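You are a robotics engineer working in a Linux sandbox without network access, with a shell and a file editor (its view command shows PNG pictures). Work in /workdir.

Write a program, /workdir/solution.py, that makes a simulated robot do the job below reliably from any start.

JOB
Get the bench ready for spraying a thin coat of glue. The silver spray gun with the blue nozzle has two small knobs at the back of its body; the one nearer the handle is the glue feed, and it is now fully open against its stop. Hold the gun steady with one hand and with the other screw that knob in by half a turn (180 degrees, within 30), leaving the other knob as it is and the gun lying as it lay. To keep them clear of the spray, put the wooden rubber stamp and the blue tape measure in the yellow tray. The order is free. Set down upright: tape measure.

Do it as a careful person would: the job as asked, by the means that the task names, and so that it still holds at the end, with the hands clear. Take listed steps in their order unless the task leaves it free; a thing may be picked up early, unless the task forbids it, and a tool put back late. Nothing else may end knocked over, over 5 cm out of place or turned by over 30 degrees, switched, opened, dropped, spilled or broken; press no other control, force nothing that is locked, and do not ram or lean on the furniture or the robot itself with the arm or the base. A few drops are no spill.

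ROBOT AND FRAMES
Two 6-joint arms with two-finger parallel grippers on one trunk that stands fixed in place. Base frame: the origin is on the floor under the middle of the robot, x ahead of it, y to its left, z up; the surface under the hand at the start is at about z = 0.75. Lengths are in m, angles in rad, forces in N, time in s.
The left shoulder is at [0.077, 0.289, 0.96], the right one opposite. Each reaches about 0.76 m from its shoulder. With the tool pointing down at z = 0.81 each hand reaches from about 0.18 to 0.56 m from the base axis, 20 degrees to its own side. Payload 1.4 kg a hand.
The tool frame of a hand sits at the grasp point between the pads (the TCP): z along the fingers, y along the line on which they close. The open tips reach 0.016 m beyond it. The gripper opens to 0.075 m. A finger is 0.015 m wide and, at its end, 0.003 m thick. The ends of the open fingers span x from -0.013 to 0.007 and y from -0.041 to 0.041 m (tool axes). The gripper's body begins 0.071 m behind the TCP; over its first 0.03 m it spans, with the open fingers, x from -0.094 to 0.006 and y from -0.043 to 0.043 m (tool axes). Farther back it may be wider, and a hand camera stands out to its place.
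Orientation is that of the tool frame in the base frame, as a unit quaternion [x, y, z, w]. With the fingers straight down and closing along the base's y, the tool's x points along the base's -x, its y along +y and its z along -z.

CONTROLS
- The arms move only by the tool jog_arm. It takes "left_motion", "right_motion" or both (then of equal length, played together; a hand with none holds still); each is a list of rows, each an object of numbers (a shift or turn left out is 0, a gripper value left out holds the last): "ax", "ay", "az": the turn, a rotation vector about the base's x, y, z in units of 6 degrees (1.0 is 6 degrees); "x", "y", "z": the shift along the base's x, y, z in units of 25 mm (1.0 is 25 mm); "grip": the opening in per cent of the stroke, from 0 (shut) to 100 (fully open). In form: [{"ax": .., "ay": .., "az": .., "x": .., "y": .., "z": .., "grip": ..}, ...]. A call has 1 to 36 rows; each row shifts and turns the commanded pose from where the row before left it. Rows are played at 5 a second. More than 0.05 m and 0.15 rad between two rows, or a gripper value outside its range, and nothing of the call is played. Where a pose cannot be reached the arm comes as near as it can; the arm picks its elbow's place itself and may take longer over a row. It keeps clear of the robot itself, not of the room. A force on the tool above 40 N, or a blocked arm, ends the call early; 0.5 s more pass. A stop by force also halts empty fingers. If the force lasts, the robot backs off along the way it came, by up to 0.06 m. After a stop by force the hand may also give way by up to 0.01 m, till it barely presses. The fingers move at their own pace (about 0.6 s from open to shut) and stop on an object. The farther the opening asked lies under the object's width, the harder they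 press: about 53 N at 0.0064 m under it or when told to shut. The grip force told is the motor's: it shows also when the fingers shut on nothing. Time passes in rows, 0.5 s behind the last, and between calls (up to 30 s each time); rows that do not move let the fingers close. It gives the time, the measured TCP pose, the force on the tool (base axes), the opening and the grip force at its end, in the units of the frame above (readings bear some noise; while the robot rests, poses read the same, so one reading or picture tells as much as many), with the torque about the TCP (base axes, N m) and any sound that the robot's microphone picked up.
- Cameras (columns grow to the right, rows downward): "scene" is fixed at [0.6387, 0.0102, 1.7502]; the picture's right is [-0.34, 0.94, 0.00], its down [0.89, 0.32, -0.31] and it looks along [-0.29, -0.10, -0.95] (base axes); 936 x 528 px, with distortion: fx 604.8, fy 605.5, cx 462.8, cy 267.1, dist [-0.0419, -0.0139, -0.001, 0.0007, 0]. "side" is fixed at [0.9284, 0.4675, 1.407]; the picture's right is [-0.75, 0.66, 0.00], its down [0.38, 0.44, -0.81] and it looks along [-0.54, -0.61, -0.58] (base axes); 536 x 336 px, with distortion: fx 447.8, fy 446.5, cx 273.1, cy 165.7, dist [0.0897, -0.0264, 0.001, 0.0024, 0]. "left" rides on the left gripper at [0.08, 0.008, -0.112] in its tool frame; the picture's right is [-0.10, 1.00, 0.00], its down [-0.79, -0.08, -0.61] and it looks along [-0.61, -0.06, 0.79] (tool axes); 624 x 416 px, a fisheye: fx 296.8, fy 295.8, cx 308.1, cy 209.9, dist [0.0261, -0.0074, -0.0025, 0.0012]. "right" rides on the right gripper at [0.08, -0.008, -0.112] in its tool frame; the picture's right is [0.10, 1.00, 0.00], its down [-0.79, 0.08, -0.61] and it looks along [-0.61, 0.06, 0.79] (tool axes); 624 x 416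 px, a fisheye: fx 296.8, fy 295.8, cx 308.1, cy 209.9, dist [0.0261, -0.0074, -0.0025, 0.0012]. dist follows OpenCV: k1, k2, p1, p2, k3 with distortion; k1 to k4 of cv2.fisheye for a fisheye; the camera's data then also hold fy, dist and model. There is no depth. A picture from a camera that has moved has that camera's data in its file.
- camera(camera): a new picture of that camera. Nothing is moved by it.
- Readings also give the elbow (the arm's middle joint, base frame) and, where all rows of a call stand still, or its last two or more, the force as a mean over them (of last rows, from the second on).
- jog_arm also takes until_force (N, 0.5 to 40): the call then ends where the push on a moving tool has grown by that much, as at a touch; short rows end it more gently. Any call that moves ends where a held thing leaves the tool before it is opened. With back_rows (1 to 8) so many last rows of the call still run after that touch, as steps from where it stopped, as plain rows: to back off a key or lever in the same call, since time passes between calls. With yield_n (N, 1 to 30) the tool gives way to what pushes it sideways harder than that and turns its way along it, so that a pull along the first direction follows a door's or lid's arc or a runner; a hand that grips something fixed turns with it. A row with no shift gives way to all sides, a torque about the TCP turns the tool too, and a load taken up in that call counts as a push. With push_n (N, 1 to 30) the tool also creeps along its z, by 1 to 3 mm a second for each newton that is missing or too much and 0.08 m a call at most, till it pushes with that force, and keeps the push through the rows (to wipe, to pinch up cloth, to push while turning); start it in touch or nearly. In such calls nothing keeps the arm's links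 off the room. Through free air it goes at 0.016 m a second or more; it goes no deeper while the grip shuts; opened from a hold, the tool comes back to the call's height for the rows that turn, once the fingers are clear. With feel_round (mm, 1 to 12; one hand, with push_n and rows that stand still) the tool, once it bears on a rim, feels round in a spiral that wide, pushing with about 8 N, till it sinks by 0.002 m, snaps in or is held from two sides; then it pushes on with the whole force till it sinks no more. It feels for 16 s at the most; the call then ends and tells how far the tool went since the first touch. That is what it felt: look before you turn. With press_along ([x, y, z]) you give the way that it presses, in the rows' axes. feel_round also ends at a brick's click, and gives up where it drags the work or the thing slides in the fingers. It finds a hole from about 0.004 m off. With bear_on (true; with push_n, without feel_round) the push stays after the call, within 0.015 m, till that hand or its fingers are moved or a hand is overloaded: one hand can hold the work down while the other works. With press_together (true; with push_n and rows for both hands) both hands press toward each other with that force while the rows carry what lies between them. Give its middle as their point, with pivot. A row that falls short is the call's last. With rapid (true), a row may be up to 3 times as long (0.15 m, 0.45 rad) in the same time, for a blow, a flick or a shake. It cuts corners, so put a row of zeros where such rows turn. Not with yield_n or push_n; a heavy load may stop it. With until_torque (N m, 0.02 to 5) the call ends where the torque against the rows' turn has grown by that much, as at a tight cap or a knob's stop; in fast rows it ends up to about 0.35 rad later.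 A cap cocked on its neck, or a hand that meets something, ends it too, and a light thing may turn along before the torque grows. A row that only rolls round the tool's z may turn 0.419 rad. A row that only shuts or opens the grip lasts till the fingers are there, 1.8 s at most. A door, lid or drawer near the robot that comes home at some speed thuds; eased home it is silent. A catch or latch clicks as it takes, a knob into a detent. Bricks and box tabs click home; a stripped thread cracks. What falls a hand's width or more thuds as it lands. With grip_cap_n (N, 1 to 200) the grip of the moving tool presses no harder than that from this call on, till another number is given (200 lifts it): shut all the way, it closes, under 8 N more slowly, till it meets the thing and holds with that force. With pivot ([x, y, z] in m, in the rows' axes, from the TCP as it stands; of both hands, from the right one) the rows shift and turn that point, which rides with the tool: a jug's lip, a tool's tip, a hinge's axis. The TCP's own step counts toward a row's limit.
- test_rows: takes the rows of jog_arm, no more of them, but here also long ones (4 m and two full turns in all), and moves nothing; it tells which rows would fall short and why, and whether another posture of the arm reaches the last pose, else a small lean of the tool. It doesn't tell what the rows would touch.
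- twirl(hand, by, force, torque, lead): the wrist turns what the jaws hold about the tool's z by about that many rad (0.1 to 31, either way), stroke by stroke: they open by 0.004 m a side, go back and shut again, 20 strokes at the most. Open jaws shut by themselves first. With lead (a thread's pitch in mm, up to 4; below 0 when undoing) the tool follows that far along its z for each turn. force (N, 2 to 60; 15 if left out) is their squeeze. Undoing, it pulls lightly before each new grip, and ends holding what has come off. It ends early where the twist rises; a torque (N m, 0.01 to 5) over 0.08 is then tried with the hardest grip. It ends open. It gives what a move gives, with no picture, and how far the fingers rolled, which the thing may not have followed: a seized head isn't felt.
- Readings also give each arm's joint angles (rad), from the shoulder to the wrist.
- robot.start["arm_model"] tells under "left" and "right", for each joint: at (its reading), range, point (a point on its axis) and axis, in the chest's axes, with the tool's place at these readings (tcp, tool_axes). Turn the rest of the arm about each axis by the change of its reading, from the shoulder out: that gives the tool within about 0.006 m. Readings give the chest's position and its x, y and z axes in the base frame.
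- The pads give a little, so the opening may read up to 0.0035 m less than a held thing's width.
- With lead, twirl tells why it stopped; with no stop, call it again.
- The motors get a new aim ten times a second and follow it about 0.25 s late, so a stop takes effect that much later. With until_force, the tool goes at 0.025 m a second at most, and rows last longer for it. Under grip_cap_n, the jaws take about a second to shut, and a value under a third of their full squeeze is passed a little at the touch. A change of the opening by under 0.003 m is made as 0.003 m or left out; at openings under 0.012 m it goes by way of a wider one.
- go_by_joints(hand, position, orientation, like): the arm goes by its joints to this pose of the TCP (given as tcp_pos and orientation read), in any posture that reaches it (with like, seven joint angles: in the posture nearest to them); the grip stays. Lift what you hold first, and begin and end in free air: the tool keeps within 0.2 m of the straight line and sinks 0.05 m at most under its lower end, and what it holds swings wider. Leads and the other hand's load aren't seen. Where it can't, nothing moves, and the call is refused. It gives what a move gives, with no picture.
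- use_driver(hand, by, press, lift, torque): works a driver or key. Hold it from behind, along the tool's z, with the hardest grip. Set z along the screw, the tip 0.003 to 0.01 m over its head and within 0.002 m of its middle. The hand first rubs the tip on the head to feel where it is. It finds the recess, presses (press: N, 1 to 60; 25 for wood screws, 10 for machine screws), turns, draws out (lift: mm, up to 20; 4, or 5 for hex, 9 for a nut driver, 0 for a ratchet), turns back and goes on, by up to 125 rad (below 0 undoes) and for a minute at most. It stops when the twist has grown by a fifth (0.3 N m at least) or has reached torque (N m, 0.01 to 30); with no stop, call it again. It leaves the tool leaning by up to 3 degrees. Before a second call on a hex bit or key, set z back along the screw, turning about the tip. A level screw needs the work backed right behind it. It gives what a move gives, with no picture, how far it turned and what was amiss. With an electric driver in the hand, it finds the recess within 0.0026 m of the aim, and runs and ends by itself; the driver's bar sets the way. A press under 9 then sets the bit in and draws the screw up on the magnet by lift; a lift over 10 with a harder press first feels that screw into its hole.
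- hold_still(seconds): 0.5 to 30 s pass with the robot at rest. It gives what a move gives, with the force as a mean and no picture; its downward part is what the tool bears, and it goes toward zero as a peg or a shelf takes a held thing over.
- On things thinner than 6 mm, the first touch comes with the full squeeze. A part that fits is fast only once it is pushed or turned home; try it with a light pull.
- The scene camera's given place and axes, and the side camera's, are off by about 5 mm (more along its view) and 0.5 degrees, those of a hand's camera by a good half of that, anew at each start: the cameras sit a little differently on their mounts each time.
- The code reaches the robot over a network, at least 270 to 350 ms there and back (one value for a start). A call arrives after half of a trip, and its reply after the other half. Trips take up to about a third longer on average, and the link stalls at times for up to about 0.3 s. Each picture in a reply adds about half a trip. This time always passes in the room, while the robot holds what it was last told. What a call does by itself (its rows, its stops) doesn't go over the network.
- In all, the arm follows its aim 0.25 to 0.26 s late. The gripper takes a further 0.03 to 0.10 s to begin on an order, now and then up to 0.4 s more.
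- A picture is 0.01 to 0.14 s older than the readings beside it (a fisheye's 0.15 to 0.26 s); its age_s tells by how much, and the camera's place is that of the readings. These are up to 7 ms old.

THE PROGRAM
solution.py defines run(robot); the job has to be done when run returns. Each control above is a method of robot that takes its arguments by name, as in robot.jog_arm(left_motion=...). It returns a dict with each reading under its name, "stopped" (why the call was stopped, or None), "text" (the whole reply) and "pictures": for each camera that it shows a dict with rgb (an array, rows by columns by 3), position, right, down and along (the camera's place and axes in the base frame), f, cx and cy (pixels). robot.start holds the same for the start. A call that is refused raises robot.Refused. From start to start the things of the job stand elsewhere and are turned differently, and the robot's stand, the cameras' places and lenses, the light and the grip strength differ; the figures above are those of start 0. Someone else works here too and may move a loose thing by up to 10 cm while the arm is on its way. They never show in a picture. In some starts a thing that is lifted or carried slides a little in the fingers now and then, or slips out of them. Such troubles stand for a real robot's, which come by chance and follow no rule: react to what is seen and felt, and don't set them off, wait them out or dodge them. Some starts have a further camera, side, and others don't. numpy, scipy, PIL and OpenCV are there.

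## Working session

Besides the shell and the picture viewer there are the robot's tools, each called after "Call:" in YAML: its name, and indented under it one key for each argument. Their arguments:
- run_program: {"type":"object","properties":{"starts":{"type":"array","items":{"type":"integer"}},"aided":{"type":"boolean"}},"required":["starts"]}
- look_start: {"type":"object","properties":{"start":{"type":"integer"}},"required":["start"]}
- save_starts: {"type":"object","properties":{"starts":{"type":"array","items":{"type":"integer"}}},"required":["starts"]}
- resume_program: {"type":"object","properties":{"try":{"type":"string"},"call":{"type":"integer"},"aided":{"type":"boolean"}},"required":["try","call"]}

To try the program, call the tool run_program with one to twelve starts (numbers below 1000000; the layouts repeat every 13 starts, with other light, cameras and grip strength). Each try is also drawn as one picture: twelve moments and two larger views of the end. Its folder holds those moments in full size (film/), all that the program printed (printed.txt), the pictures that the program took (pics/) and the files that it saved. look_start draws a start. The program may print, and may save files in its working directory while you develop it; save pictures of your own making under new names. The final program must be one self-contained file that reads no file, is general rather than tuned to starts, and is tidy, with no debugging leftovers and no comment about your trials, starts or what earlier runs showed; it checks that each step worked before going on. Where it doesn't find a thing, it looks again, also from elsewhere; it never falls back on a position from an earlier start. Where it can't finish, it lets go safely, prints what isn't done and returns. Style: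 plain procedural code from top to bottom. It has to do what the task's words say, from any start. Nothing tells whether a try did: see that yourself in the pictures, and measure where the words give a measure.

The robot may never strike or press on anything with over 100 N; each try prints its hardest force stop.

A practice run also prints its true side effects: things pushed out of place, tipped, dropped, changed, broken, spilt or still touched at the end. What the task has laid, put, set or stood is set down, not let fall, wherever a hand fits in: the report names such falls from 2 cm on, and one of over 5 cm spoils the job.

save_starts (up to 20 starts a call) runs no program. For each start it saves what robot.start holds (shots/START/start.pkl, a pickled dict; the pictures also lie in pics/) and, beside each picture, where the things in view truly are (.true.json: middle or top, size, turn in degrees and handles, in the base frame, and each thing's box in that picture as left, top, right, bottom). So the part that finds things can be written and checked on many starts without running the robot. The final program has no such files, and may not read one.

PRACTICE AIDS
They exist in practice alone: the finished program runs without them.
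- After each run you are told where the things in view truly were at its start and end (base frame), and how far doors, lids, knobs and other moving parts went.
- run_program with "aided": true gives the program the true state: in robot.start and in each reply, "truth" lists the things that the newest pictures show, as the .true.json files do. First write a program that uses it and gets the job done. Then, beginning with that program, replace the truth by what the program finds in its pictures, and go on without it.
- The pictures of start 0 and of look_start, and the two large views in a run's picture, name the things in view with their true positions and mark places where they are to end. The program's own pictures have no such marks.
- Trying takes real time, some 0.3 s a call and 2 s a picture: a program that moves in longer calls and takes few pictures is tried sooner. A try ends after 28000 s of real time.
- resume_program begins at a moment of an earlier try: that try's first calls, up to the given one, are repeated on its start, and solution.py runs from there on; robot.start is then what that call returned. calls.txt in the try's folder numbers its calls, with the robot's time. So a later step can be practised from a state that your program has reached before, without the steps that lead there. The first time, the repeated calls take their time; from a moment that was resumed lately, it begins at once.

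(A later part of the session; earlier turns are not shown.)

View /workdir/v/a.png

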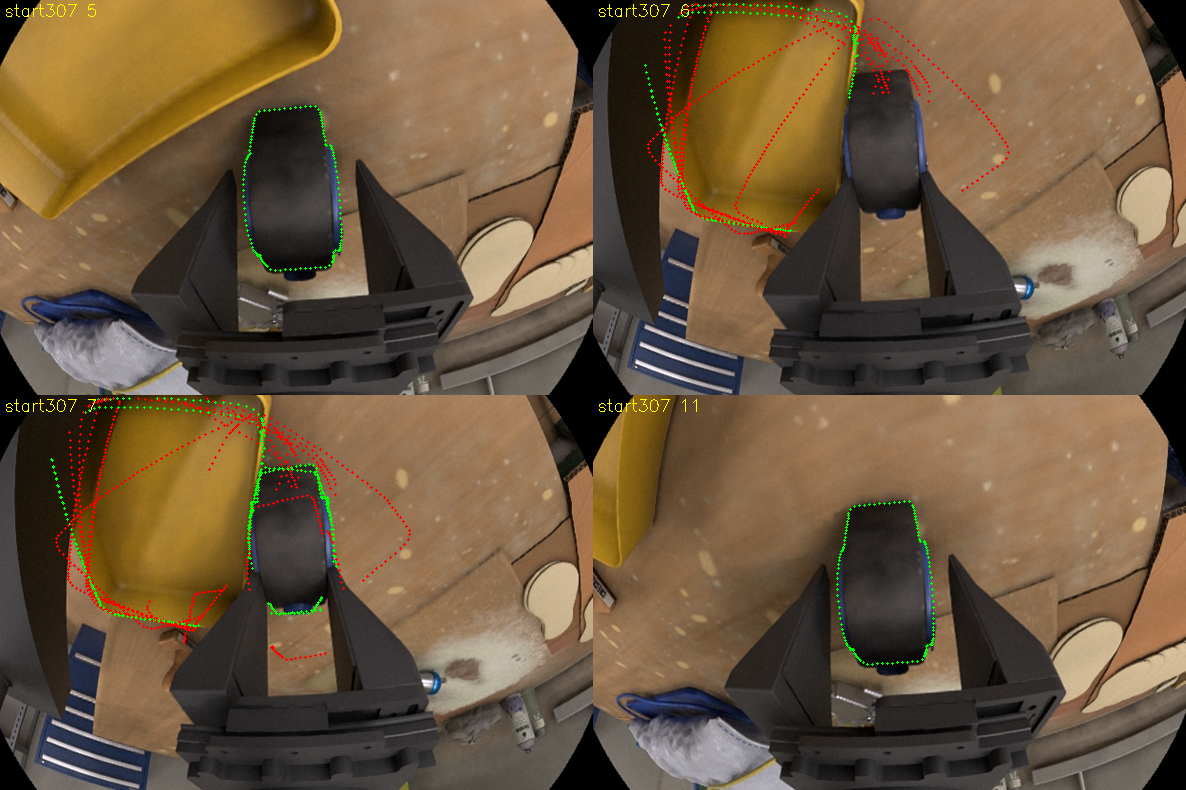

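```bash
cd /workdir; for d in runs/01[89]_* runs/02*; do [ -f $d/out.txt ] || continue; echo "== $d"; grep -E "in hand|PLAN|set down|Looking|left the tool|LOST|search" $d/out.txt | cut -c1-110 | sed -e 's/PLAN t[0-9]* /P /' -e 's/ \+/ /g' | tr '\n' ';' | cut -c1-900; echo; done | tail -80
```

```text
== runs/020_start200

== runs/020_start204

== runs/020_start207

== runs/020_start212

== runs/020_start215

== runs/020_start216

== runs/020_start218

== runs/020_start219

== runs/020_start224

== runs/020_start227

== runs/020_start232

== runs/020_start233

== runs/021_start300
P tape measure left lean 0 spot [ 40.0 0.0] 0; in hand [ -3.0 -0.0 2.9] [ -1.0 -0.7 0.6]; in hand [ -2.8 0.2 2.5] [ -1.2 -0.5 0.8]; set down: ended [ -2.8 2.2 3.8];P stamp right lean 0 spot [-40.0 0.0] 60; in hand [ -3.3 -3.3 4.3] [ 0.4 -1.1 -0.4]; in hand [ -3.6 -3.3 5.7] [ 1.3 -0.2 0.1]; set down: ended [ -0.1 -0.1 3.9];

== runs/021_start301
P tape measure left lean 0 spot [-40.0 0.0] 0; in hand [ -3.4 -0.8 2.0] [ 1.5 -2.7 -0.1]; in hand [ -3.2 -0.9 1.6] [ 1.4 -2.9 0.3]; set down: ended [ -4.1 2.3 4.7];P stamp right lean 24 spot [ 50.0 0.0] 105; in hand [ -2.8 3.5 5.7] [ -0.5 0.9 2.3]; in hand [ -1.4 3.3 3.0] [ -1.1 2.1 1.7]; set down: ended [ 0.0 2.5 2.6];

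== runs/021_start302
P tape measure left lean 0 spot [ 40.0 0.0] -90; in hand [ 0.1 -1.2 -1.8] [ 1.3 3.7 0.3]; in hand [ -0.4 -1.5 -1.4] [ 1.2 2.4 0.5]; set down: ended [ 1.2 -2.2 5.1];P stamp left lean 24 spot [-40.0 0.0] 120; in hand [ 0.4 -3.9 0.1] [ 3.8 2.0 0.3]; in hand [ -1.1 -4.5 4.4] [ 3.6 1.8 0.5]; set down: ended [ 3.6 -3.7 -1.2];

== runs/021_start303
P tape measure left lean 12 spot [-40.0 0.0] 0; t36 l 8 ask [ 99.0 -99.0 99.0 -99.0 99.0 99.0] short [ 47.6 -42.9 65.0 -28.2 26.9 143.5] mm [-19.1 -11;Looking again: the tape measure is not in the fingers.;P tape measure left lean 0 spot [-40.0 0.0] 0; t69 l 6 ask [ 0.0 -96.6 -99.0 99.0 -0.0 0.0] short [ 0.3 0.7 -11.6 8.8 1.9 2.9] mm [ 1.2 -0;Looking again: the tape measure is not in the fingers.;P tape measure left lean 0 spot [-40.0 0.0] 0; in hand [ -3.3 -0.2 3.2] [ -0.3 1.2 1.2]; in hand [ -3.1 0.2 2.7] [ -0.4 0.9 0.7]; set down: ended [ 0.4 1.0 5.5];P stamp right lean 24 spot [ 50.0 0.0] 90; in hand [ -2.1 0.7 2.6] [ -1.0 0.5 -1.1]; in hand [ -0.5 0.7 1.8] [ 0.6 3.8 1.8]; set down: ended [ 1.1 2.2 3.3];

== runs/021_start304
P tape measure left lean 0 spot [ 40.0 0.0] 90; in hand [ -2.0 0.8 0.0] [ -2.0 -1.8 0.2]; in hand [ -2.2 0.8 0.9] [ -2.5 -0.8 -0.3]; set down: ended [ -0.9 1.0 5.4];P stamp right lean 0 spot [-40.0 0.0] 60; in hand [ -2.9 -4.7 2.6] [ 4.2 -4.5 -0.2]; in hand [ -3.0 -4.6 3.8] [ 3.9 -3.8 -0.4]; set down: ended [ -0.6 -0.4 2.5];

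== runs/021_start305
P tape measure left lean 24 spot [-40.0 0.0] 0; in hand [ -0.1 0.2 -0.5] [ -1.1 1.9 -1.4]; in hand [ -0.4 -0.6 -0.4] [ -0.3 1.0 0.1]; set down: ended [ -6.6 3.3 2.5];P stamp left lean 24 spot [ 50.0 0.0] -75; in hand [ 9.0 -2.0 -1.0] [ 0.5 2.5 -3.2]; in hand [ 9.0 -1.9 0.6] [ -0.9 6.4 -4.7]; set down: ended [ -0.5 -1.6 3.2];

== runs/021_start306
P tape measure left lean 12 spot [-40.0 0.0] -90; in hand [ -1.8 -0.3 -2.1] [ -0.4 -0.8 0.0]; in hand [ -1.8 -0.4 -2.3] [ -0.5 -1.1 0.1]; set down: ended [ 2.7 -2.9 5.2];P stamp right lean 0 spot [ 30.0 0.0] 45; in hand [ -3.2 2.4 7.4] [ -3.2 -2.7 -0.2]; in hand [ -2.0 1.5 6.7] [ -0.6 1.0 -0.5]; set down: ended [ 0.3 -0.2 3.9];

== runs/021_start307
P tape measure left lean 12 spot [ 40.0 0.0] 45; pic 6 tray LOST 0.55; pic 7 tray LOST 0.55; in hand [ 13.2 3.8 24.2] [ -3.4 2.3 -5.1]; set down: ended [ -2.6 0.0 33.3];Looking again: the left hand's camera does not see the tray where it was.;P tape measure left lean 12 spot [-40.0 0.0] 0; t87 l 9 ask [ 99.0 -99.0 99.0 -99.0 -58.2 -99.0] short [162.1 -69.9 94.6 -36.3 -19.7 -101.0] mm [-61.7 -2;Looking again: the tape measure is not in the fingers.;P tape measure left lean 0 spot [-40.0 0.0] 0; in hand [ -0.2 0.8 0.2] [ -0.6 1.5 -1.1]; in hand [ -0.2 0.2 0.1] [ -0.1 1.2 -0.3]; set down: ended [ -1.3 2.9 4.2]; search 18 scene tape measure ['0.72 250 -55']; search 19 left tape measure ['0.55 186 160']; search 20 left tape measure ['0.80 244 -72'];P stamp right lean 0 spot [ 40.0 0.0] 75; in hand [ -0.6 -0.1 1.3] [ -1.8 -1.2 -0.9]; in hand [ -0.7 -2.9 3.3] [ 1.0 0.2 -4.8]; set down: ended [ 

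== runs/021_start308
P tape measure left lean 0 spot [ 30.0 0.0] -105; in hand [ -0.3 -0.2 9.1] [ -0.1 0.8 -0.7]; in hand [ -0.6 -0.1 8.9] [ -0.2 -0.1 -0.6]; set down: ended [ -1.8 0.1 8.3];P stamp right lean 0 spot [-50.0 0.0] 105; in hand [ 2.8 2.0 -5.7] [ -3.2 -0.5 3.8]; in hand [ 1.0 2.3 -1.0] [ -2.2 1.6 4.8]; set down: ended [ -0.2 -1.4 3.4];

== runs/021_start309
P tape measure right lean 24 spot [-40.0 0.0] 0; in hand [ -0.5 0.9 0.1] [ -1.2 3.6 0.1]; in hand [ -0.4 0.7 0.0] [ -0.7 4.0 0.3]; set down: ended [ 1.7 5.5 6.1];P stamp right lean 36 spot [ 50.0 0.0] 75; in hand [ 0.4 -0.0 4.6] [ 2.0 1.6 0.9]; in hand [ 0.7 1.9 3.4] [ -0.5 1.2 -0.1]; set down: ended [ 4.0 4.3 0.8]; search 14 scene stamp ['0.69 348 209']; search 35 scene stamp ['0.66 349 209']; search 36 left stamp ['0.88 349 201'];

== runs/021_start310
P tape measure left lean 0 spot [ 40.0 0.0] 90; in hand [ -2.3 -0.6 2.4] [ 0.5 -2.5 0.6]; in hand [ -2.4 -0.7 1.9] [ 0.7 -2.8 0.7]; set down: ended [ -2.1 0.5 2.2]; search 8 scene stamp ['0.70 265 -13'];P stamp left lean 0 spot [-40.0 0.0] 120; in hand [ 1.7 -2.0 -5.0] [ 1.7 -4.4 -3.4]; in hand [ 0.8 -3.0 -1.3] [ 2.6 -0.6 -2.0]; set down: ended [ -1.4 1.1 -0.9];

== runs/021_start311
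P tape measure left lean 0 spot [-40.0 0.0] 0; in hand [ -3.7 -1.5 1.2] [ 0.4 -1.7 1.3]; in hand [ -3.2 -0.9 1.1] [ -0.1 -0.9 0.9]; set down: ended [ -2.6 0.7 3.4];P stamp right lean 36 spot [ 50.0 -12.0] 90; in hand [ -0.1 0.8 0.1] [ 1.0 -2.0 0.3]; in hand [ -0.0 -1.4 -3.9] [ 2.9 -1.3 0.4]; set down: ended [ 0.8 0.9 -2.9]; search 14 scene tape measure ['0.73 319 130']; search 37 scene tape measure ['0.72 319 130']; search 37 scene stamp ['0.67 264 191']; search 38 left stamp ['0.84 284 189'];
```

```bash
cd /workdir; cat src/e_find.py src/d_motion.py
```

```text
# ---------------------------------------------------------------------- finding things on the bench

def make_thing(name, shape, band, patch, size, sure, period=180, rests=(np.eye(4),), **more):
    """A thing shows a patch of this size whose shade lies above the bench's by band. sure is the least score of a fit."""
    bulk = make_bulk([(body.min(0), body.max(0)) for body in shape.bodies])
    return SimpleNamespace(**{**dict(name=name, shape=shape, band=band, patch=np.array(patch) * MM, size=size * MM,
                                     sure=sure, period=period, rests=rests, bulk=bulk), **more})


GUN_FROM_ABOVE, GUN_FROM_HOOK = gun_shapes()
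GUN = make_thing("spray gun", GUN_FROM_ABOVE, (0.1, 1.3), (130, 0, 8), 8, 0.5, 360, [pose([0, 0, 0.015], turn(Y, -4))])
TRAY = make_thing("tray", tray_shape(), (0.04, 0.12), (0, 0, 20), 45, 0.7, bulk=tray_walls())
STAMP = make_thing("stamp", stamp_shape(), (0.03, 0.23), (0, 0, 35), 13, 0.68,
                   hold=62 * MM * Z, width=30 * MM, yaws=range(0, 360, 30), rolls=(0,))
TAPE = make_thing("tape measure", tape_shape(), (0.25, 0.55), (0, 0, 40), 16, 0.72,
                  hold=38 * MM * Z, width=32 * MM, yaws=(0, 180), rolls=(0, -12, 12, -24, 24))
THINGS = (GUN, TRAY, TAPE, STAMP)
BENCH_AREA = (0.15, 0.75, -0.4, 0.35)
BARE_BENCH = (0.22, 0.5, -0.35, 0.22)
GRID = 3 * MM
LOOKOUTS = ((0.28, 0.2, 0), (0.3, 0.04, 0), (0.42, 0.14, 5), (0.56, 0.14, 25))  # x, y to the hand's side, pitch


def around(frame, reach):
    """The part of the bench within reach of a pose."""
    area = np.repeat(frame[:2, 3], 2) + [-reach, reach, -reach, reach]
    return np.clip(area, np.repeat(BENCH_AREA[::2], 2), np.repeat(BENCH_AREA[1::2], 2))


def bench_grid(cam, area, height, blockers):
    """Points over an area of the bench, their pixels, and which of them the camera sees."""
    xs, ys = np.mgrid[area[0]:area[1]:GRID, area[2]:area[3]:GRID]
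    points = np.dstack([xs, ys, np.full_like(xs, BENCH + height)])
    pixels = project(cam, points)
    covered = hidden(cam["position"], points.reshape(-1, 3), blockers).reshape(xs.shape)
    return points, pixels, in_view(cam, pixels) & ~covered


def likeness(cam, thing, blockers):
    """For each pixel, from 0 to 1, how much it has of the thing's shade."""
    image = shaded(cam, thing.shape.shade)
    _, pixels, seen = bench_grid(cam, BARE_BENCH, 0, blockers)
    values = np.sort(sample(image, pixels)[seen] if seen.sum() > 300 else image.ravel())
    third = len(values) // 3
    commonest = values[np.argmin(values[third:] - values[:-third]) + third // 2]
    return np.clip((image - commonest - thing.band[0]) / (thing.band[1] - thing.band[0]), 0, 1)


def patches(cam, image, thing, area, blockers, count):
    """The places in the area where a patch of the thing's size stands out most."""
    points, pixels, seen = bench_grid(cam, np.add(area, [-0.1, 0.1, -0.1, 0.1]), thing.patch[2], blockers)
    top_view = sample(image, pixels) * seen
    inner, outer = (cv2.GaussianBlur(top_view, (0, 0), k * thing.size / GRID) for k in (1, 1.8))
    seen &= np.all((points[..., :2] > area[::2]) & (points[..., :2] < area[1::2]), -1)
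    contrast = (inner - outer) * seen
    peaks = (contrast > 0.03) & (contrast == cv2.dilate(contrast, np.ones((9, 9))))
    return points[peaks][np.argsort(-contrast[peaks])[:count]]


def overlap(cam, image, shape, frame):
    """How well the shape's silhouette agrees with the patch of its shade that it lies on, from 0 to 1."""
    silhouette = np.zeros(image.shape, np.uint8)
    for body in shape.bodies:
        cv2.fillConvexPoly(silhouette, cv2.convexHull(np.int32(project(cam, place(frame, body)).round())), 1)
    inside = silhouette > 0
    margin = 30 * MM * cam["f"] / length(frame[:3, 3] - cam["position"])
    shown = (image > 0.5) & (cv2.distanceTransform(1 - silhouette, cv2.DIST_L2, 3) < margin)
    labels = cv2.connectedComponents(np.uint8(shown))[1]
    patch = binary_fill_holes(np.isin(labels, np.unique(labels[inside & shown])))
    return (patch & inside).sum() / max((patch | inside).sum(), 1)


def spread(cam):
    """How far a resting thing may seem to be off its guessed place and off the level."""
    return [0.015, 0.015, 0.008, 0.05, 0.05, 0.2] if cam["model"] == "fisheye" else [0.015, 0.015, 0.001, 0.005, 0.005, 0.2]


def search(cam, thing, area=BENCH_AREA, blockers=(), count=8):
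    """Fits of the thing anywhere in the area, the best first."""
    image = likeness(cam, thing, blockers)
    fits = []
    for point, rest in product(patches(cam, image, thing, area, blockers, count), thing.rests):
        scale = cam["f"] / length(point - cam["position"])
        blur = max(1.2, 0.13 * thing.size * scale)
        centred = pose(-place(rest, thing.patch) * [1, 1, 0]) @ rest
        frames = [standing(point, yaw) @ centred for yaw in range(0, thing.period, 12)]
        for start in match(cam, 0.3 * image, thing.shape, frames, (10 * MM + thing.size) * scale, blur, blockers)[:4]:
            fit = refine(cam, thing.shape, start, spread(cam), blockers, [max(3, k * blur) for k in (3, 2, 1.5, 1, 1)])
            filled = overlap(cam, image, thing.shape, fit.frame) if thing.shape.plain else fit.support
            fit.score = (fit.support + filled) / 2 * min(1, fit.share / 0.8)
            fits.append(fit)
    return sorted(fits, key=lambda fit: -fit.score)


def views(rig):
    """Pictures of the bench, each with the area to search and what blocks the view."""
    yield look(rig, "scene"), BENCH_AREA, []
    for hand, side in zip(HANDS, (1, -1)):
        for x, y, pitch in LOOKOUTS:
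            swing(rig, hand, tool([x, y * side, BENCH + 0.18], -15 * side, pitch), free=True)
            cam = look(rig, hand)
            yield cam, around(tcp(rig, hand), 0.2), gripper_solids(fingers_pose(rig, hand, cam), opening(rig, hand))
        park(rig, hand)
    if "side" in rig.robot.start["pictures"]:
        yield look(rig, "side"), BENCH_AREA, []


def misses(rig, thing, frame):
    """How often a hand has come for the thing at this place and not seen it."""
    return sum(length(frame[:2, 3] - spot) < 0.03 for spot in rig.missed[thing.name])


def survey(rig):
    """Where the things are, by name. It looks on until it is sure of each; what no camera finds is left out."""
    places, scores = {}, {thing.name: 0.8 * thing.sure for thing in THINGS}
    for cam, area, blockers in views(rig):
        for thing in [thing for thing in THINGS if scores[thing.name] < thing.sure]:
            for fit in search(cam, thing, area, blockers):
                score = fit.score - 0.1 * misses(rig, thing, fit.frame)
                if score > scores[thing.name]:
                    places[thing.name], scores[thing.name] = fit.frame, score
        if all(scores[thing.name] >= thing.sure for thing in THINGS):
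            break
    for hand in HANDS:
        park(rig, hand)
    return places


def sight(cam, thing, guess, blockers):
    """The thing as a hand's camera shows it at or near the guess, or None."""
    def merit(fit):
        return fit.support * min(1, fit.share / 0.3) - length(difference(fit.frame, guess)[:2])

    scale = cam["f"] / length(guess[:3, 3] - cam["position"])
    offsets = np.linspace(-0.048, 0.048, 5)
    nearby = [pose([x, y, 0]) @ guess @ pose(rotation=turn(Z, yaw)) for x, y, yaw in product(offsets, offsets, (-7, 0, 7))]
    starts = [guess] + match(cam, shaded(cam, thing.shape.shade), thing.shape, nearby, 0.016 * scale, 3, blockers)[:4]
    reaches = np.geomspace(np.clip(thing.size * scale / 2, 10, 40), 3, 8)
    fits = [refine(cam, thing.shape, start, spread(cam), blockers, reaches) for start in starts]
    if max(map(merit, fits)) < 0.7:
        fits += [fit for fit in search(cam, thing, around(guess, 0.14), blockers, 3) if fit.score > thing.sure]
    best = max(fits, key=merit)
    twins = [best.frame @ pose(rotation=turn(Z, yaw)) for yaw in range(0, 360, thing.period)]
    return min(twins, key=lambda frame: length(difference(frame, guess)[3:])) if merit(best) > 0.55 else None


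# ---------------------------------------------------------------------- the arms

OPEN = 0.075
JOINTS = [0, 1, 3, 4, 5, 6]
WRIST = np.array([-0.044, 0, -0.24])  # the wrist's first joint, in the tool frame
FRICTION = np.array([4.5, 16, 4.5, 3.5, 5.5, 4.5]) * 0.001  # how far each joint trails its command, in rad


def make_rig(robot):
    rig = SimpleNamespace(robot=robot, reading=robot.start, arms={}, turned=0.0, missed=defaultdict(list))
    chest = pose(robot.start["chest position"], np.array(robot.start["chest axes"]).T)
    for hand in HANDS:
        model = robot.start["arm_model"][hand]
        axes, points, at, limits = (np.array(model[key])[JOINTS] for key in ("axis", "point", "at", "range"))
        rig.arms[hand] = SimpleNamespace(
            chest=chest, axes=axes / length(axes)[:, None], points=points, at=at, limits=limits,
            tool=pose(model["tcp"], Rotation.from_matrix(np.array(model["tool_axes"]).T).as_matrix()),
            command=tcp(rig, hand), sag=np.zeros(6), fingers=np.eye(4),
            mount=invert(camera_pose(robot.start["pictures"][hand])) @ tcp(rig, hand))
    return rig


def tcp(rig, hand):
    return pose(rig.reading[hand + "_tcp_pos"], Rotation.from_quat(rig.reading[hand + "_orientation"]).as_matrix())


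def opening(rig, hand):
    return rig.reading[hand + "_grip_width"]


def forward(arm, angles):
    """The tool's pose at these joint angles, and how each joint moves it."""
    frame, axes, points = arm.chest, [], []
    for axis, point, angle in zip(arm.axes, arm.points, angles - arm.at):
        axes.append(frame[:3, :3] @ axis)
        points.append(place(frame, point))
        rotation = turn(axis, np.degrees(angle))
        frame = frame @ pose(point - rotation @ point, rotation)
    frame = frame @ arm.tool
    return frame, np.c_[np.cross(axes, frame[:3, 3] - points), axes].T


def inverse(arm, target, angles):
    """Joint angles for a pose, from a posture near it; None where it is out of reach."""
    for _ in range(30):
        frame, rates = forward(arm, angles)
        error = difference(target, frame)
        if length(error) < 2e-5:
            return angles
        step = np.linalg.solve(rates.T @ rates + 1e-5 * np.eye(6), rates.T @ error)
        step *= min(1, 0.4 / abs(step).max())
        angles = np.clip(angles + step, arm.limits[:, 0] + 0.015, arm.limits[:, 1] - 0.015)
    return None


def posture(rig, hand):
    read = np.array(rig.reading[hand + "_joint angles"])[JOINTS]
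    exact = inverse(rig.arms[hand], tcp(rig, hand), read)
    return read if exact is None else exact


def stance(rig, hand, target):
    """How a pose stands to the arm: the wrist's bearing, the reach to spare, and the hand's twist."""
    shoulder, upper, elbow, wrist = place(rig.arms[hand].chest, rig.arms[hand].points[:4])
    goal = place(target, WRIST)
    bearing = np.degrees(np.arctan2(goal[1] - shoulder[1], goal[0] - shoulder[0]))
    span = np.hypot(length((goal - shoulder)[:2]) - length((upper - shoulder)[:2]), goal[2] - upper[2])
    twist = wrapped(np.degrees(np.arctan2(-target[0, 1], target[1, 1])) - bearing)
    return bearing, length(elbow - upper) + length(wrist - elbow) - span, twist


def solve(rig, hand, target):
    bearing = np.radians(stance(rig, hand, target)[0])
    return inverse(rig.arms[hand], target, np.array([-bearing, 0.4, 1.5, 1.2, np.pi / 2, 0]))


def send(rig, hand, rows, **options):
    """Plays the rows; a stop takes the commanded pose back to the measured one."""
    for first in range(0, len(rows), 36):
        rig.reading = rig.robot.jog_arm(**{hand + "_motion": rows[first:first + 36]}, **options)
        if rig.reading["stopped"]:
            rig.arms[hand].command = tcp(rig, hand)
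            return False
    return True


def drive(rig, hand, goals, grip=None, push=0.0, **options):
    """Leads the joints through the goals, one a row, ahead of them by their friction and by push."""
    arm = rig.arms[hand]
    last, aims = posture(rig, hand), []
    for goal in goals:
        aims.append(goal + push + FRICTION * np.sign(goal - last) * (abs(goal - last) > 2e-4))
        last = goal
    rows = []
    for aim in aims + [aims[-1], aims[-1], last]:
        command = forward(arm, aim + arm.sag)[0]
        step = difference(command, arm.command)
        parts = int(max(length(step[:3]) / 0.048, length(step[3:]) / 0.145)) + 1
        row = np.r_[step[:3] / 0.025, np.degrees(step[3:]) / 6] / parts
        rows += [dict(zip(("x", "y", "z", "ax", "ay", "az"), row.tolist())) for _ in range(parts)]
        arm.command = command
    if grip is not None:
        rows[0]["grip"] = percent(grip)
    return send(rig, hand, rows, **options)


def percent(width):
    return float(np.clip(width / OPEN * 100, 0, 100))


def follow(rig, hand, path, count, grip=None, free=False, **options):
    """Runs along path(0..1) in about count rows, easing in and out. Moves in free air show the joints' sag."""
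    arm = rig.arms[hand]
    goals, angles = [], posture(rig, hand)
    for share in (1 - np.cos(np.pi * np.arange(1, count + 1) / count)) / 2:
        solved = inverse(arm, path(share), angles)
        if solved is not None:
            angles = solved
            goals.append(angles)
    if solved is None:
        raise Unfinished(f"the {hand} hand cannot reach where it has to go")
    arrived = drive(rig, hand, goals, grip, **options)
    if arrived and free:
        arm.sag = np.clip(arm.sag + 0.3 * (angles - posture(rig, hand)), -0.02, 0.02)
    return arrived


def move(rig, hand, target, grip=None, speed=0.1, **options):
    """A straight move; speed is in m/s."""
    start = tcp(rig, hand)
    step = difference(target, start)
    seconds = max(length(step[:3]), 0.3 * length(step[3:])) / speed
    return follow(rig, hand, lambda share: between(start, target, share), int(5 * seconds) + 2, grip, **options)


def arc(rig, hand, start, target):
    """The path on which the joints turn evenly from one pose to another, but with no dip in height."""
    ends = [solve(rig, hand, frame) for frame in (start, target)]
    ends[0] = posture(rig, hand) if ends[0] is None else ends[0]
    if ends[1] is None:
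        raise Unfinished(f"the {hand} hand cannot reach where it has to go")

    def path(share):
        frame = forward(rig.arms[hand], ends[0] + share * (ends[1] - ends[0]))[0]
        return raised(frame, start[2, 3] + share * (target[2, 3] - start[2, 3]) - frame[2, 3])
    return path


def swing(rig, hand, target, grip=None, speed=0.2, **options):
    """A long move through free air."""
    step = difference(target, tcp(rig, hand))
    seconds = max(length(step[:3]), 0.25 * length(step[3:])) / speed
    return follow(rig, hand, arc(rig, hand, tcp(rig, hand), target), int(5 * seconds) + 3, grip, **options)


def park(rig, hand):
    """Takes the open hand up and out to its own side, where it hides nothing."""
    side = 1 if hand == "left" else -1
    rest = tool([0.27, 0.47 * side, 0.98], -40 * side)
    if length(difference(rest, tcp(rig, hand))[:3]) > 0.03:
        swing(rig, hand, rest, OPEN, free=True)


def settle(rig, hand, target, tolerance=MM, tries=3):
    """Nudges the joints until the reading agrees with the target."""
    weights = np.array([1, 1, 1, 0.04, 0.04, 0.04])
    reluctance = np.diag(np.square([0.02, 0.08, 0.04, 0.02, 0.02, 0.01]))
    push = np.zeros(6)
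    for _ in range(tries):
        error = difference(target, tcp(rig, hand)) * weights
        if length(error[:3]) < tolerance and length(error[3:]) < 2 * tolerance:
            return
        angles = posture(rig, hand)
        rates = forward(rig.arms[hand], angles)[1] * weights[:, None]
        step = np.linalg.solve(rates.T @ rates + reluctance, rates.T @ error)
        step[abs(step) * length(rates.T) < tolerance / 3] = 0
        if not drive(rig, hand, [angles + step / 2, angles + step], push=push * (push * step > 0)):
            return
        push = np.clip(push + 0.6 * (angles + step - posture(rig, hand)), -0.005, 0.005)


def set_grip(rig, hand, width, force=200):
    send(rig, hand, [{"grip": percent(width)}, {}, {}], grip_cap_n=force)
    return opening(rig, hand)


def look(rig, camera):
    return rig.robot.camera(camera=camera)["pictures"][camera]


def fingers_pose(rig, hand, cam):
    """Where the fingers are in the frame of the hand camera's data."""
    return camera_pose(cam) @ rig.arms[hand].mount @ rig.arms[hand].fingers


def calibrate(rig, hand, cam):
    """Finds how the hand's camera sits against the open fingers."""
    nominal = camera_pose(cam) @ rig.arms[hand].mount
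    found = refine(cam, finger_shape(opening(rig, hand)), nominal, [3 * MM] * 3 + [1e-4] * 3,
                   reaches=(16, 12, 10, 8, 6, 4, 3, 3, 3))
    if found.support > 0.6:
        rig.arms[hand].fingers = invert(nominal) @ found.frame
    return found.support > 0.6
```

```bash
cd /workdir; cat src/a_geom.py src/c_fit.py
```

```text
from collections import defaultdict
from itertools import product
from types import SimpleNamespace

import cv2
import numpy as np
from scipy.ndimage import binary_fill_holes
from scipy.spatial import ConvexHull
from scipy.spatial.transform import Rotation

MM = 0.001
BENCH = 0.75
HANDS = ("left", "right")
X, Y, Z = np.eye(3)


class Unfinished(Exception):
    """A step that cannot be carried through."""


# ---------------------------------------------------------------------- poses
# A pose is a 4 x 4 matrix.

def turn(axis, degrees):
    return cv2.Rodrigues(np.radians(degrees) * np.asarray(axis, float))[0]


def pose(position=(0, 0, 0), rotation=np.eye(3)):
    result = np.eye(4)
    result[:3, :3], result[:3, 3] = rotation, position
    return result


def invert(frame):
    return np.linalg.inv(frame)


def place(frame, points):
    return np.asarray(points) @ frame[:3, :3].T + frame[:3, 3]


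def length(vectors):
    return np.linalg.norm(vectors, axis=-1)


def difference(to, start):
    """The shift and the rotation vector, in base axes, that lead from one pose to another."""
    spin = Rotation.from_matrix(to[:3, :3] @ start[:3, :3].T).as_rotvec()
    return np.r_[to[:3, 3] - start[:3, 3], spin]


def advance(start, step):
    return pose(start[:3, 3] + step[:3], Rotation.from_rotvec(step[3:]).as_matrix() @ start[:3, :3])


def between(start, end, share):
    return advance(start, share * difference(end, start))


def raised(frame, height):
    return pose(height * Z) @ frame


def heading(frame):
    return np.degrees(np.arctan2(frame[1, 0], frame[0, 0]))


def wrapped(degrees):
    return (degrees + 180) % 360 - 180


def standing(xy, yaw, z=BENCH):
    return pose([xy[0], xy[1], z], turn(Z, yaw))


def tool(position, yaw=0, pitch=0, roll=0):
    """Fingers down, then pitched ahead, rolled to the right and headed along yaw."""
    return pose(position, turn(Z, yaw) @ turn(X, roll) @ turn(Y, 180 - pitch))


# ---------------------------------------------------------------------- pictures

def camera_pose(cam):
    axes = np.stack([cam["right"], cam["down"], cam["along"]], 1)
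    return pose(cam["position"], Rotation.from_matrix(axes).as_matrix())


def project(cam, points):
    offset = np.asarray(points) - cam["position"]
    x, y, z = offset @ cam["right"], offset @ cam["down"], offset @ cam["along"]
    k = cam["dist"]
    if cam["model"] == "fisheye":
        r = np.hypot(x, y) + 1e-12
        angle = np.arctan2(r, z)
        scale = angle * np.polyval([k[3], k[2], k[1], k[0], 1], angle ** 2) / r
        u, v = x * scale, y * scale
    else:
        x, y = np.clip(x / z, -1.3, 1.3), np.clip(y / z, -1.3, 1.3)
        r2 = x * x + y * y
        scale = np.polyval([k[4], k[1], k[0], 1], r2)
        u = x * scale + 2 * k[2] * x * y + k[3] * (r2 + 2 * x * x)
        v = y * scale + 2 * k[3] * x * y + k[2] * (r2 + 2 * y * y)
    return np.stack([cam["f"] * u + cam["cx"], cam["fy"] * v + cam["cy"]], -1)


def sample(image, pixels):
    pixels = pixels.astype(np.float32)
    return cv2.remap(image, pixels[..., 0], pixels[..., 1], cv2.INTER_LINEAR, borderMode=cv2.BORDER_REPLICATE)


def in_view(cam, pixels, margin=3):
    rows, columns = cam["rgb"].shape[:2]
    u, v = pixels[..., 0], pixels[..., 1]
    inside = (u > margin) & (u < columns - 1 - margin) & (v > margin) & (v < rows - 1 - margin)
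    if cam["model"] == "fisheye":
        inside &= np.hypot(u - cam["cx"], v - cam["cy"]) < 0.47 * columns
    return inside


def levels(cam, blur=0.7):
    return np.log(cv2.GaussianBlur(cam["rgb"].astype(np.float32), (0, 0), blur) + 8)


# A shade is a grey picture in which one thing stands out against the bench.

def bluish(cam):
    return levels(cam) @ np.float32([-1, 0, 1])


def yellow(cam):
    return levels(cam) @ np.float32([0, 0.5, -0.5])


def wooden(cam):
    return (levels(cam, 1.1) @ np.float32([[3.6, -3.2, -0.4], [5.6, -6.6, 1.0]]).T).min(-1)


def inky(cam):
    return levels(cam) @ np.float32([-0.9, 0, 0.5])


def dark(cam):
    return -np.exp(levels(cam)).max(-1) / 250


def shaded(cam, shade):
    if shade not in cam:
        cam[shade] = shade(cam)
    return cam[shade]


# ---------------------------------------------------------------------- fitting a shape to a picture

def hidden(eye, points, solids, slack=0.0):
    ray = points - eye
    result = np.zeros(len(points), bool)
    for planes in solids:
        rate = ray @ planes[:, :3].T
        crossing = -(planes[:, :3] @ eye + planes[:, 3]) / np.where(abs(rate) < 1e-12, 1e-12, rate)
        enter = np.where(rate < 0, crossing, 0).max(1)
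        leave = np.minimum(np.where(rate >= 0, crossing, 1).min(1), 1)
        result |= (leave - enter) * length(ray) > slack
    return result


def outline(cam, shape, frame, blockers=()):
    """Points on the visible marks, with the way across the edge in which the shade rises."""
    points, tangents = [], []
    for mark in shape.marks:
        order = np.arange(len(mark.points))
        if mark.convex:
            pixels = project(cam, place(frame, mark.points)).astype(np.float32)
            order = cv2.convexHull(pixels, returnPoints=False).ravel()
            order = np.r_[order, order[0]][::mark.sign]
        sides = np.diff(mark.points[order], axis=0)
        ends = np.cumsum(length(sides))
        stations = np.arange(shape.step / 2, ends[-1], shape.step)
        side = np.searchsorted(ends, stations)
        tangents.append(sides[side] / length(sides[side])[:, None])
        points.append(mark.points[order[side + 1]] - (ends[side] - stations)[:, None] * tangents[-1])
    points, tangents = np.vstack(points), np.vstack(tangents)
    pixels = project(cam, place(frame, points))
    along = project(cam, place(frame, points + shape.step * tangents)) - pixels
    span = length(along) + 1e-9
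    along /= span[:, None]
    eye = place(invert(frame), cam["position"])
    facing = ~hidden(eye, 2 * points - eye if shape.plain else points, shape.solids, 2 * MM)
    seen = facing & in_view(cam, pixels) & ~hidden(cam["position"], place(frame, points), blockers)
    return SimpleNamespace(points=points[seen], pixels=pixels[seen], along=along[seen],
                           across=along[seen, ::-1] * [-1, 1], weight=np.minimum(span[seen] / 3, 1),
                           share=span[seen].sum() / span[facing].sum())


def edge_offsets(image, marks, reach):
    """How far across each point the picture's edge lies, in pixels, and how strong it is."""
    steps = np.arange(-reach - 1, reach + 1.01, 0.5)
    lines = marks.pixels[:, None] + steps[:, None] * marks.across[:, None]
    profile = np.mean([sample(image, lines + k * marks.along[:, None]) for k in (-1.5, 0, 1.5)], 0)
    rise, steps = profile[:, 4:] - profile[:, :-4], steps[2:-2]
    best = (np.maximum(rise, 0) * np.exp(-(steps / reach) ** 2)).argmax(1)
    strength = rise[np.arange(len(best)), best]
    peak = np.maximum(rise - strength[:, None] / 2, 0) * (abs(steps - steps[best, None]) <= 1.5)
    return (peak * steps).sum(1) / (peak.sum(1) + 1e-9), strength


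def refine(cam, shape, frame, spread, blockers=(), reaches=(10, 7, 5, 4, 3, 3), prior=None):
    """Pulls the pose onto the picture's edges; spread says how far it may stray from prior."""
    image = shaded(cam, shape.shade)
    prior = frame if prior is None else prior
    stiffness = np.diag(1 / np.square(spread))
    for reach in reaches:
        marks = outline(cam, shape, frame, blockers)
        if len(marks.points) < 12:
            return SimpleNamespace(frame=frame, support=0.0, share=0.0)
        offset, strength = edge_offsets(image, marks, reach)
        moved = [project(cam, place(advance(frame, 1e-5 * way), marks.points)) for way in np.eye(6)]
        slope = np.stack([((m - marks.pixels) * marks.across).sum(1) / 1e-5 for m in moved], 1)
        trust = np.clip(strength / 0.12, 0, 1) ** 2 * marks.weight
        step = np.zeros(6)
        for scale in (reach / 2, reach / 3, reach / 4, reach / 4):
            weight = trust / (1 + ((offset - slope @ step) / scale) ** 2) ** 2 / (reach / 3) ** 2
            step = np.linalg.solve(slope.T @ (slope * weight[:, None]) + stiffness,
                                   slope.T @ (weight * offset) - stiffness @ difference(frame, prior))
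        frame = advance(frame, step)
    support = trust[abs(offset - slope @ step) < 1.2].sum() / marks.weight.sum()
    return SimpleNamespace(frame=frame, support=support, share=marks.share)


def about_eye(cam, frame, axis, degrees):
    return pose(cam["position"], turn(axis, degrees)) @ pose(-cam["position"]) @ frame


def variants(cam, frame):
    """The pose turned about the line of sight and shifted along it."""
    ray = frame[:3, 3] - cam["position"]
    return [pose(depth * ray) @ about_eye(cam, frame, ray / length(ray), roll)
            for roll, depth in product((-6, -3, 0, 3, 6), (-0.1, -0.05, 0, 0.05, 0.1))]


def slide(cam, frame, shift, level):
    """The pose that shows so many pixels farther on: moved over the bench if level, else turned about the camera."""
    def moved(a, b):
        if level:
            return pose([a * MM, b * MM, 0]) @ frame
        return about_eye(cam, frame, a * cam["down"] + b * cam["right"], 1)
    rates = project(cam, [moved(1, 0)[:3, 3], moved(0, 1)[:3, 3]]) - project(cam, frame[:3, 3])
    return moved(*np.linalg.solve(rates.T, shift))


def match(cam, image, shape, frames, span, blur, blockers, level=True):
    """Slides each of the poses by up to span pixels to where it agrees best with the image; the best come first."""
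    rise_v, rise_u = np.gradient(cv2.GaussianBlur(image, (0, 0), blur))
    rise = np.dstack([rise_u, rise_v])
    rise /= length(rise)[..., None] + 0.02
    shifts = np.mgrid[-span:span + 1:blur, -span:span + 1:blur].reshape(2, -1).T
    found = []
    for frame in frames:
        marks = outline(cam, shape, frame, blockers)
        if len(marks.points) >= 12:
            pixels = marks.pixels + shifts[:, None]
            agreement = (sample(rise, pixels) * marks.across).sum(-1) * in_view(cam, pixels)
            scores = agreement @ marks.weight / marks.weight.sum() * min(1, marks.share / 0.3)
            found.append((scores.max(), slide(cam, frame, shifts[scores.argmax()], level)))
    return [frame for _, frame in sorted(found, key=lambda pair: -pair[0])]
```

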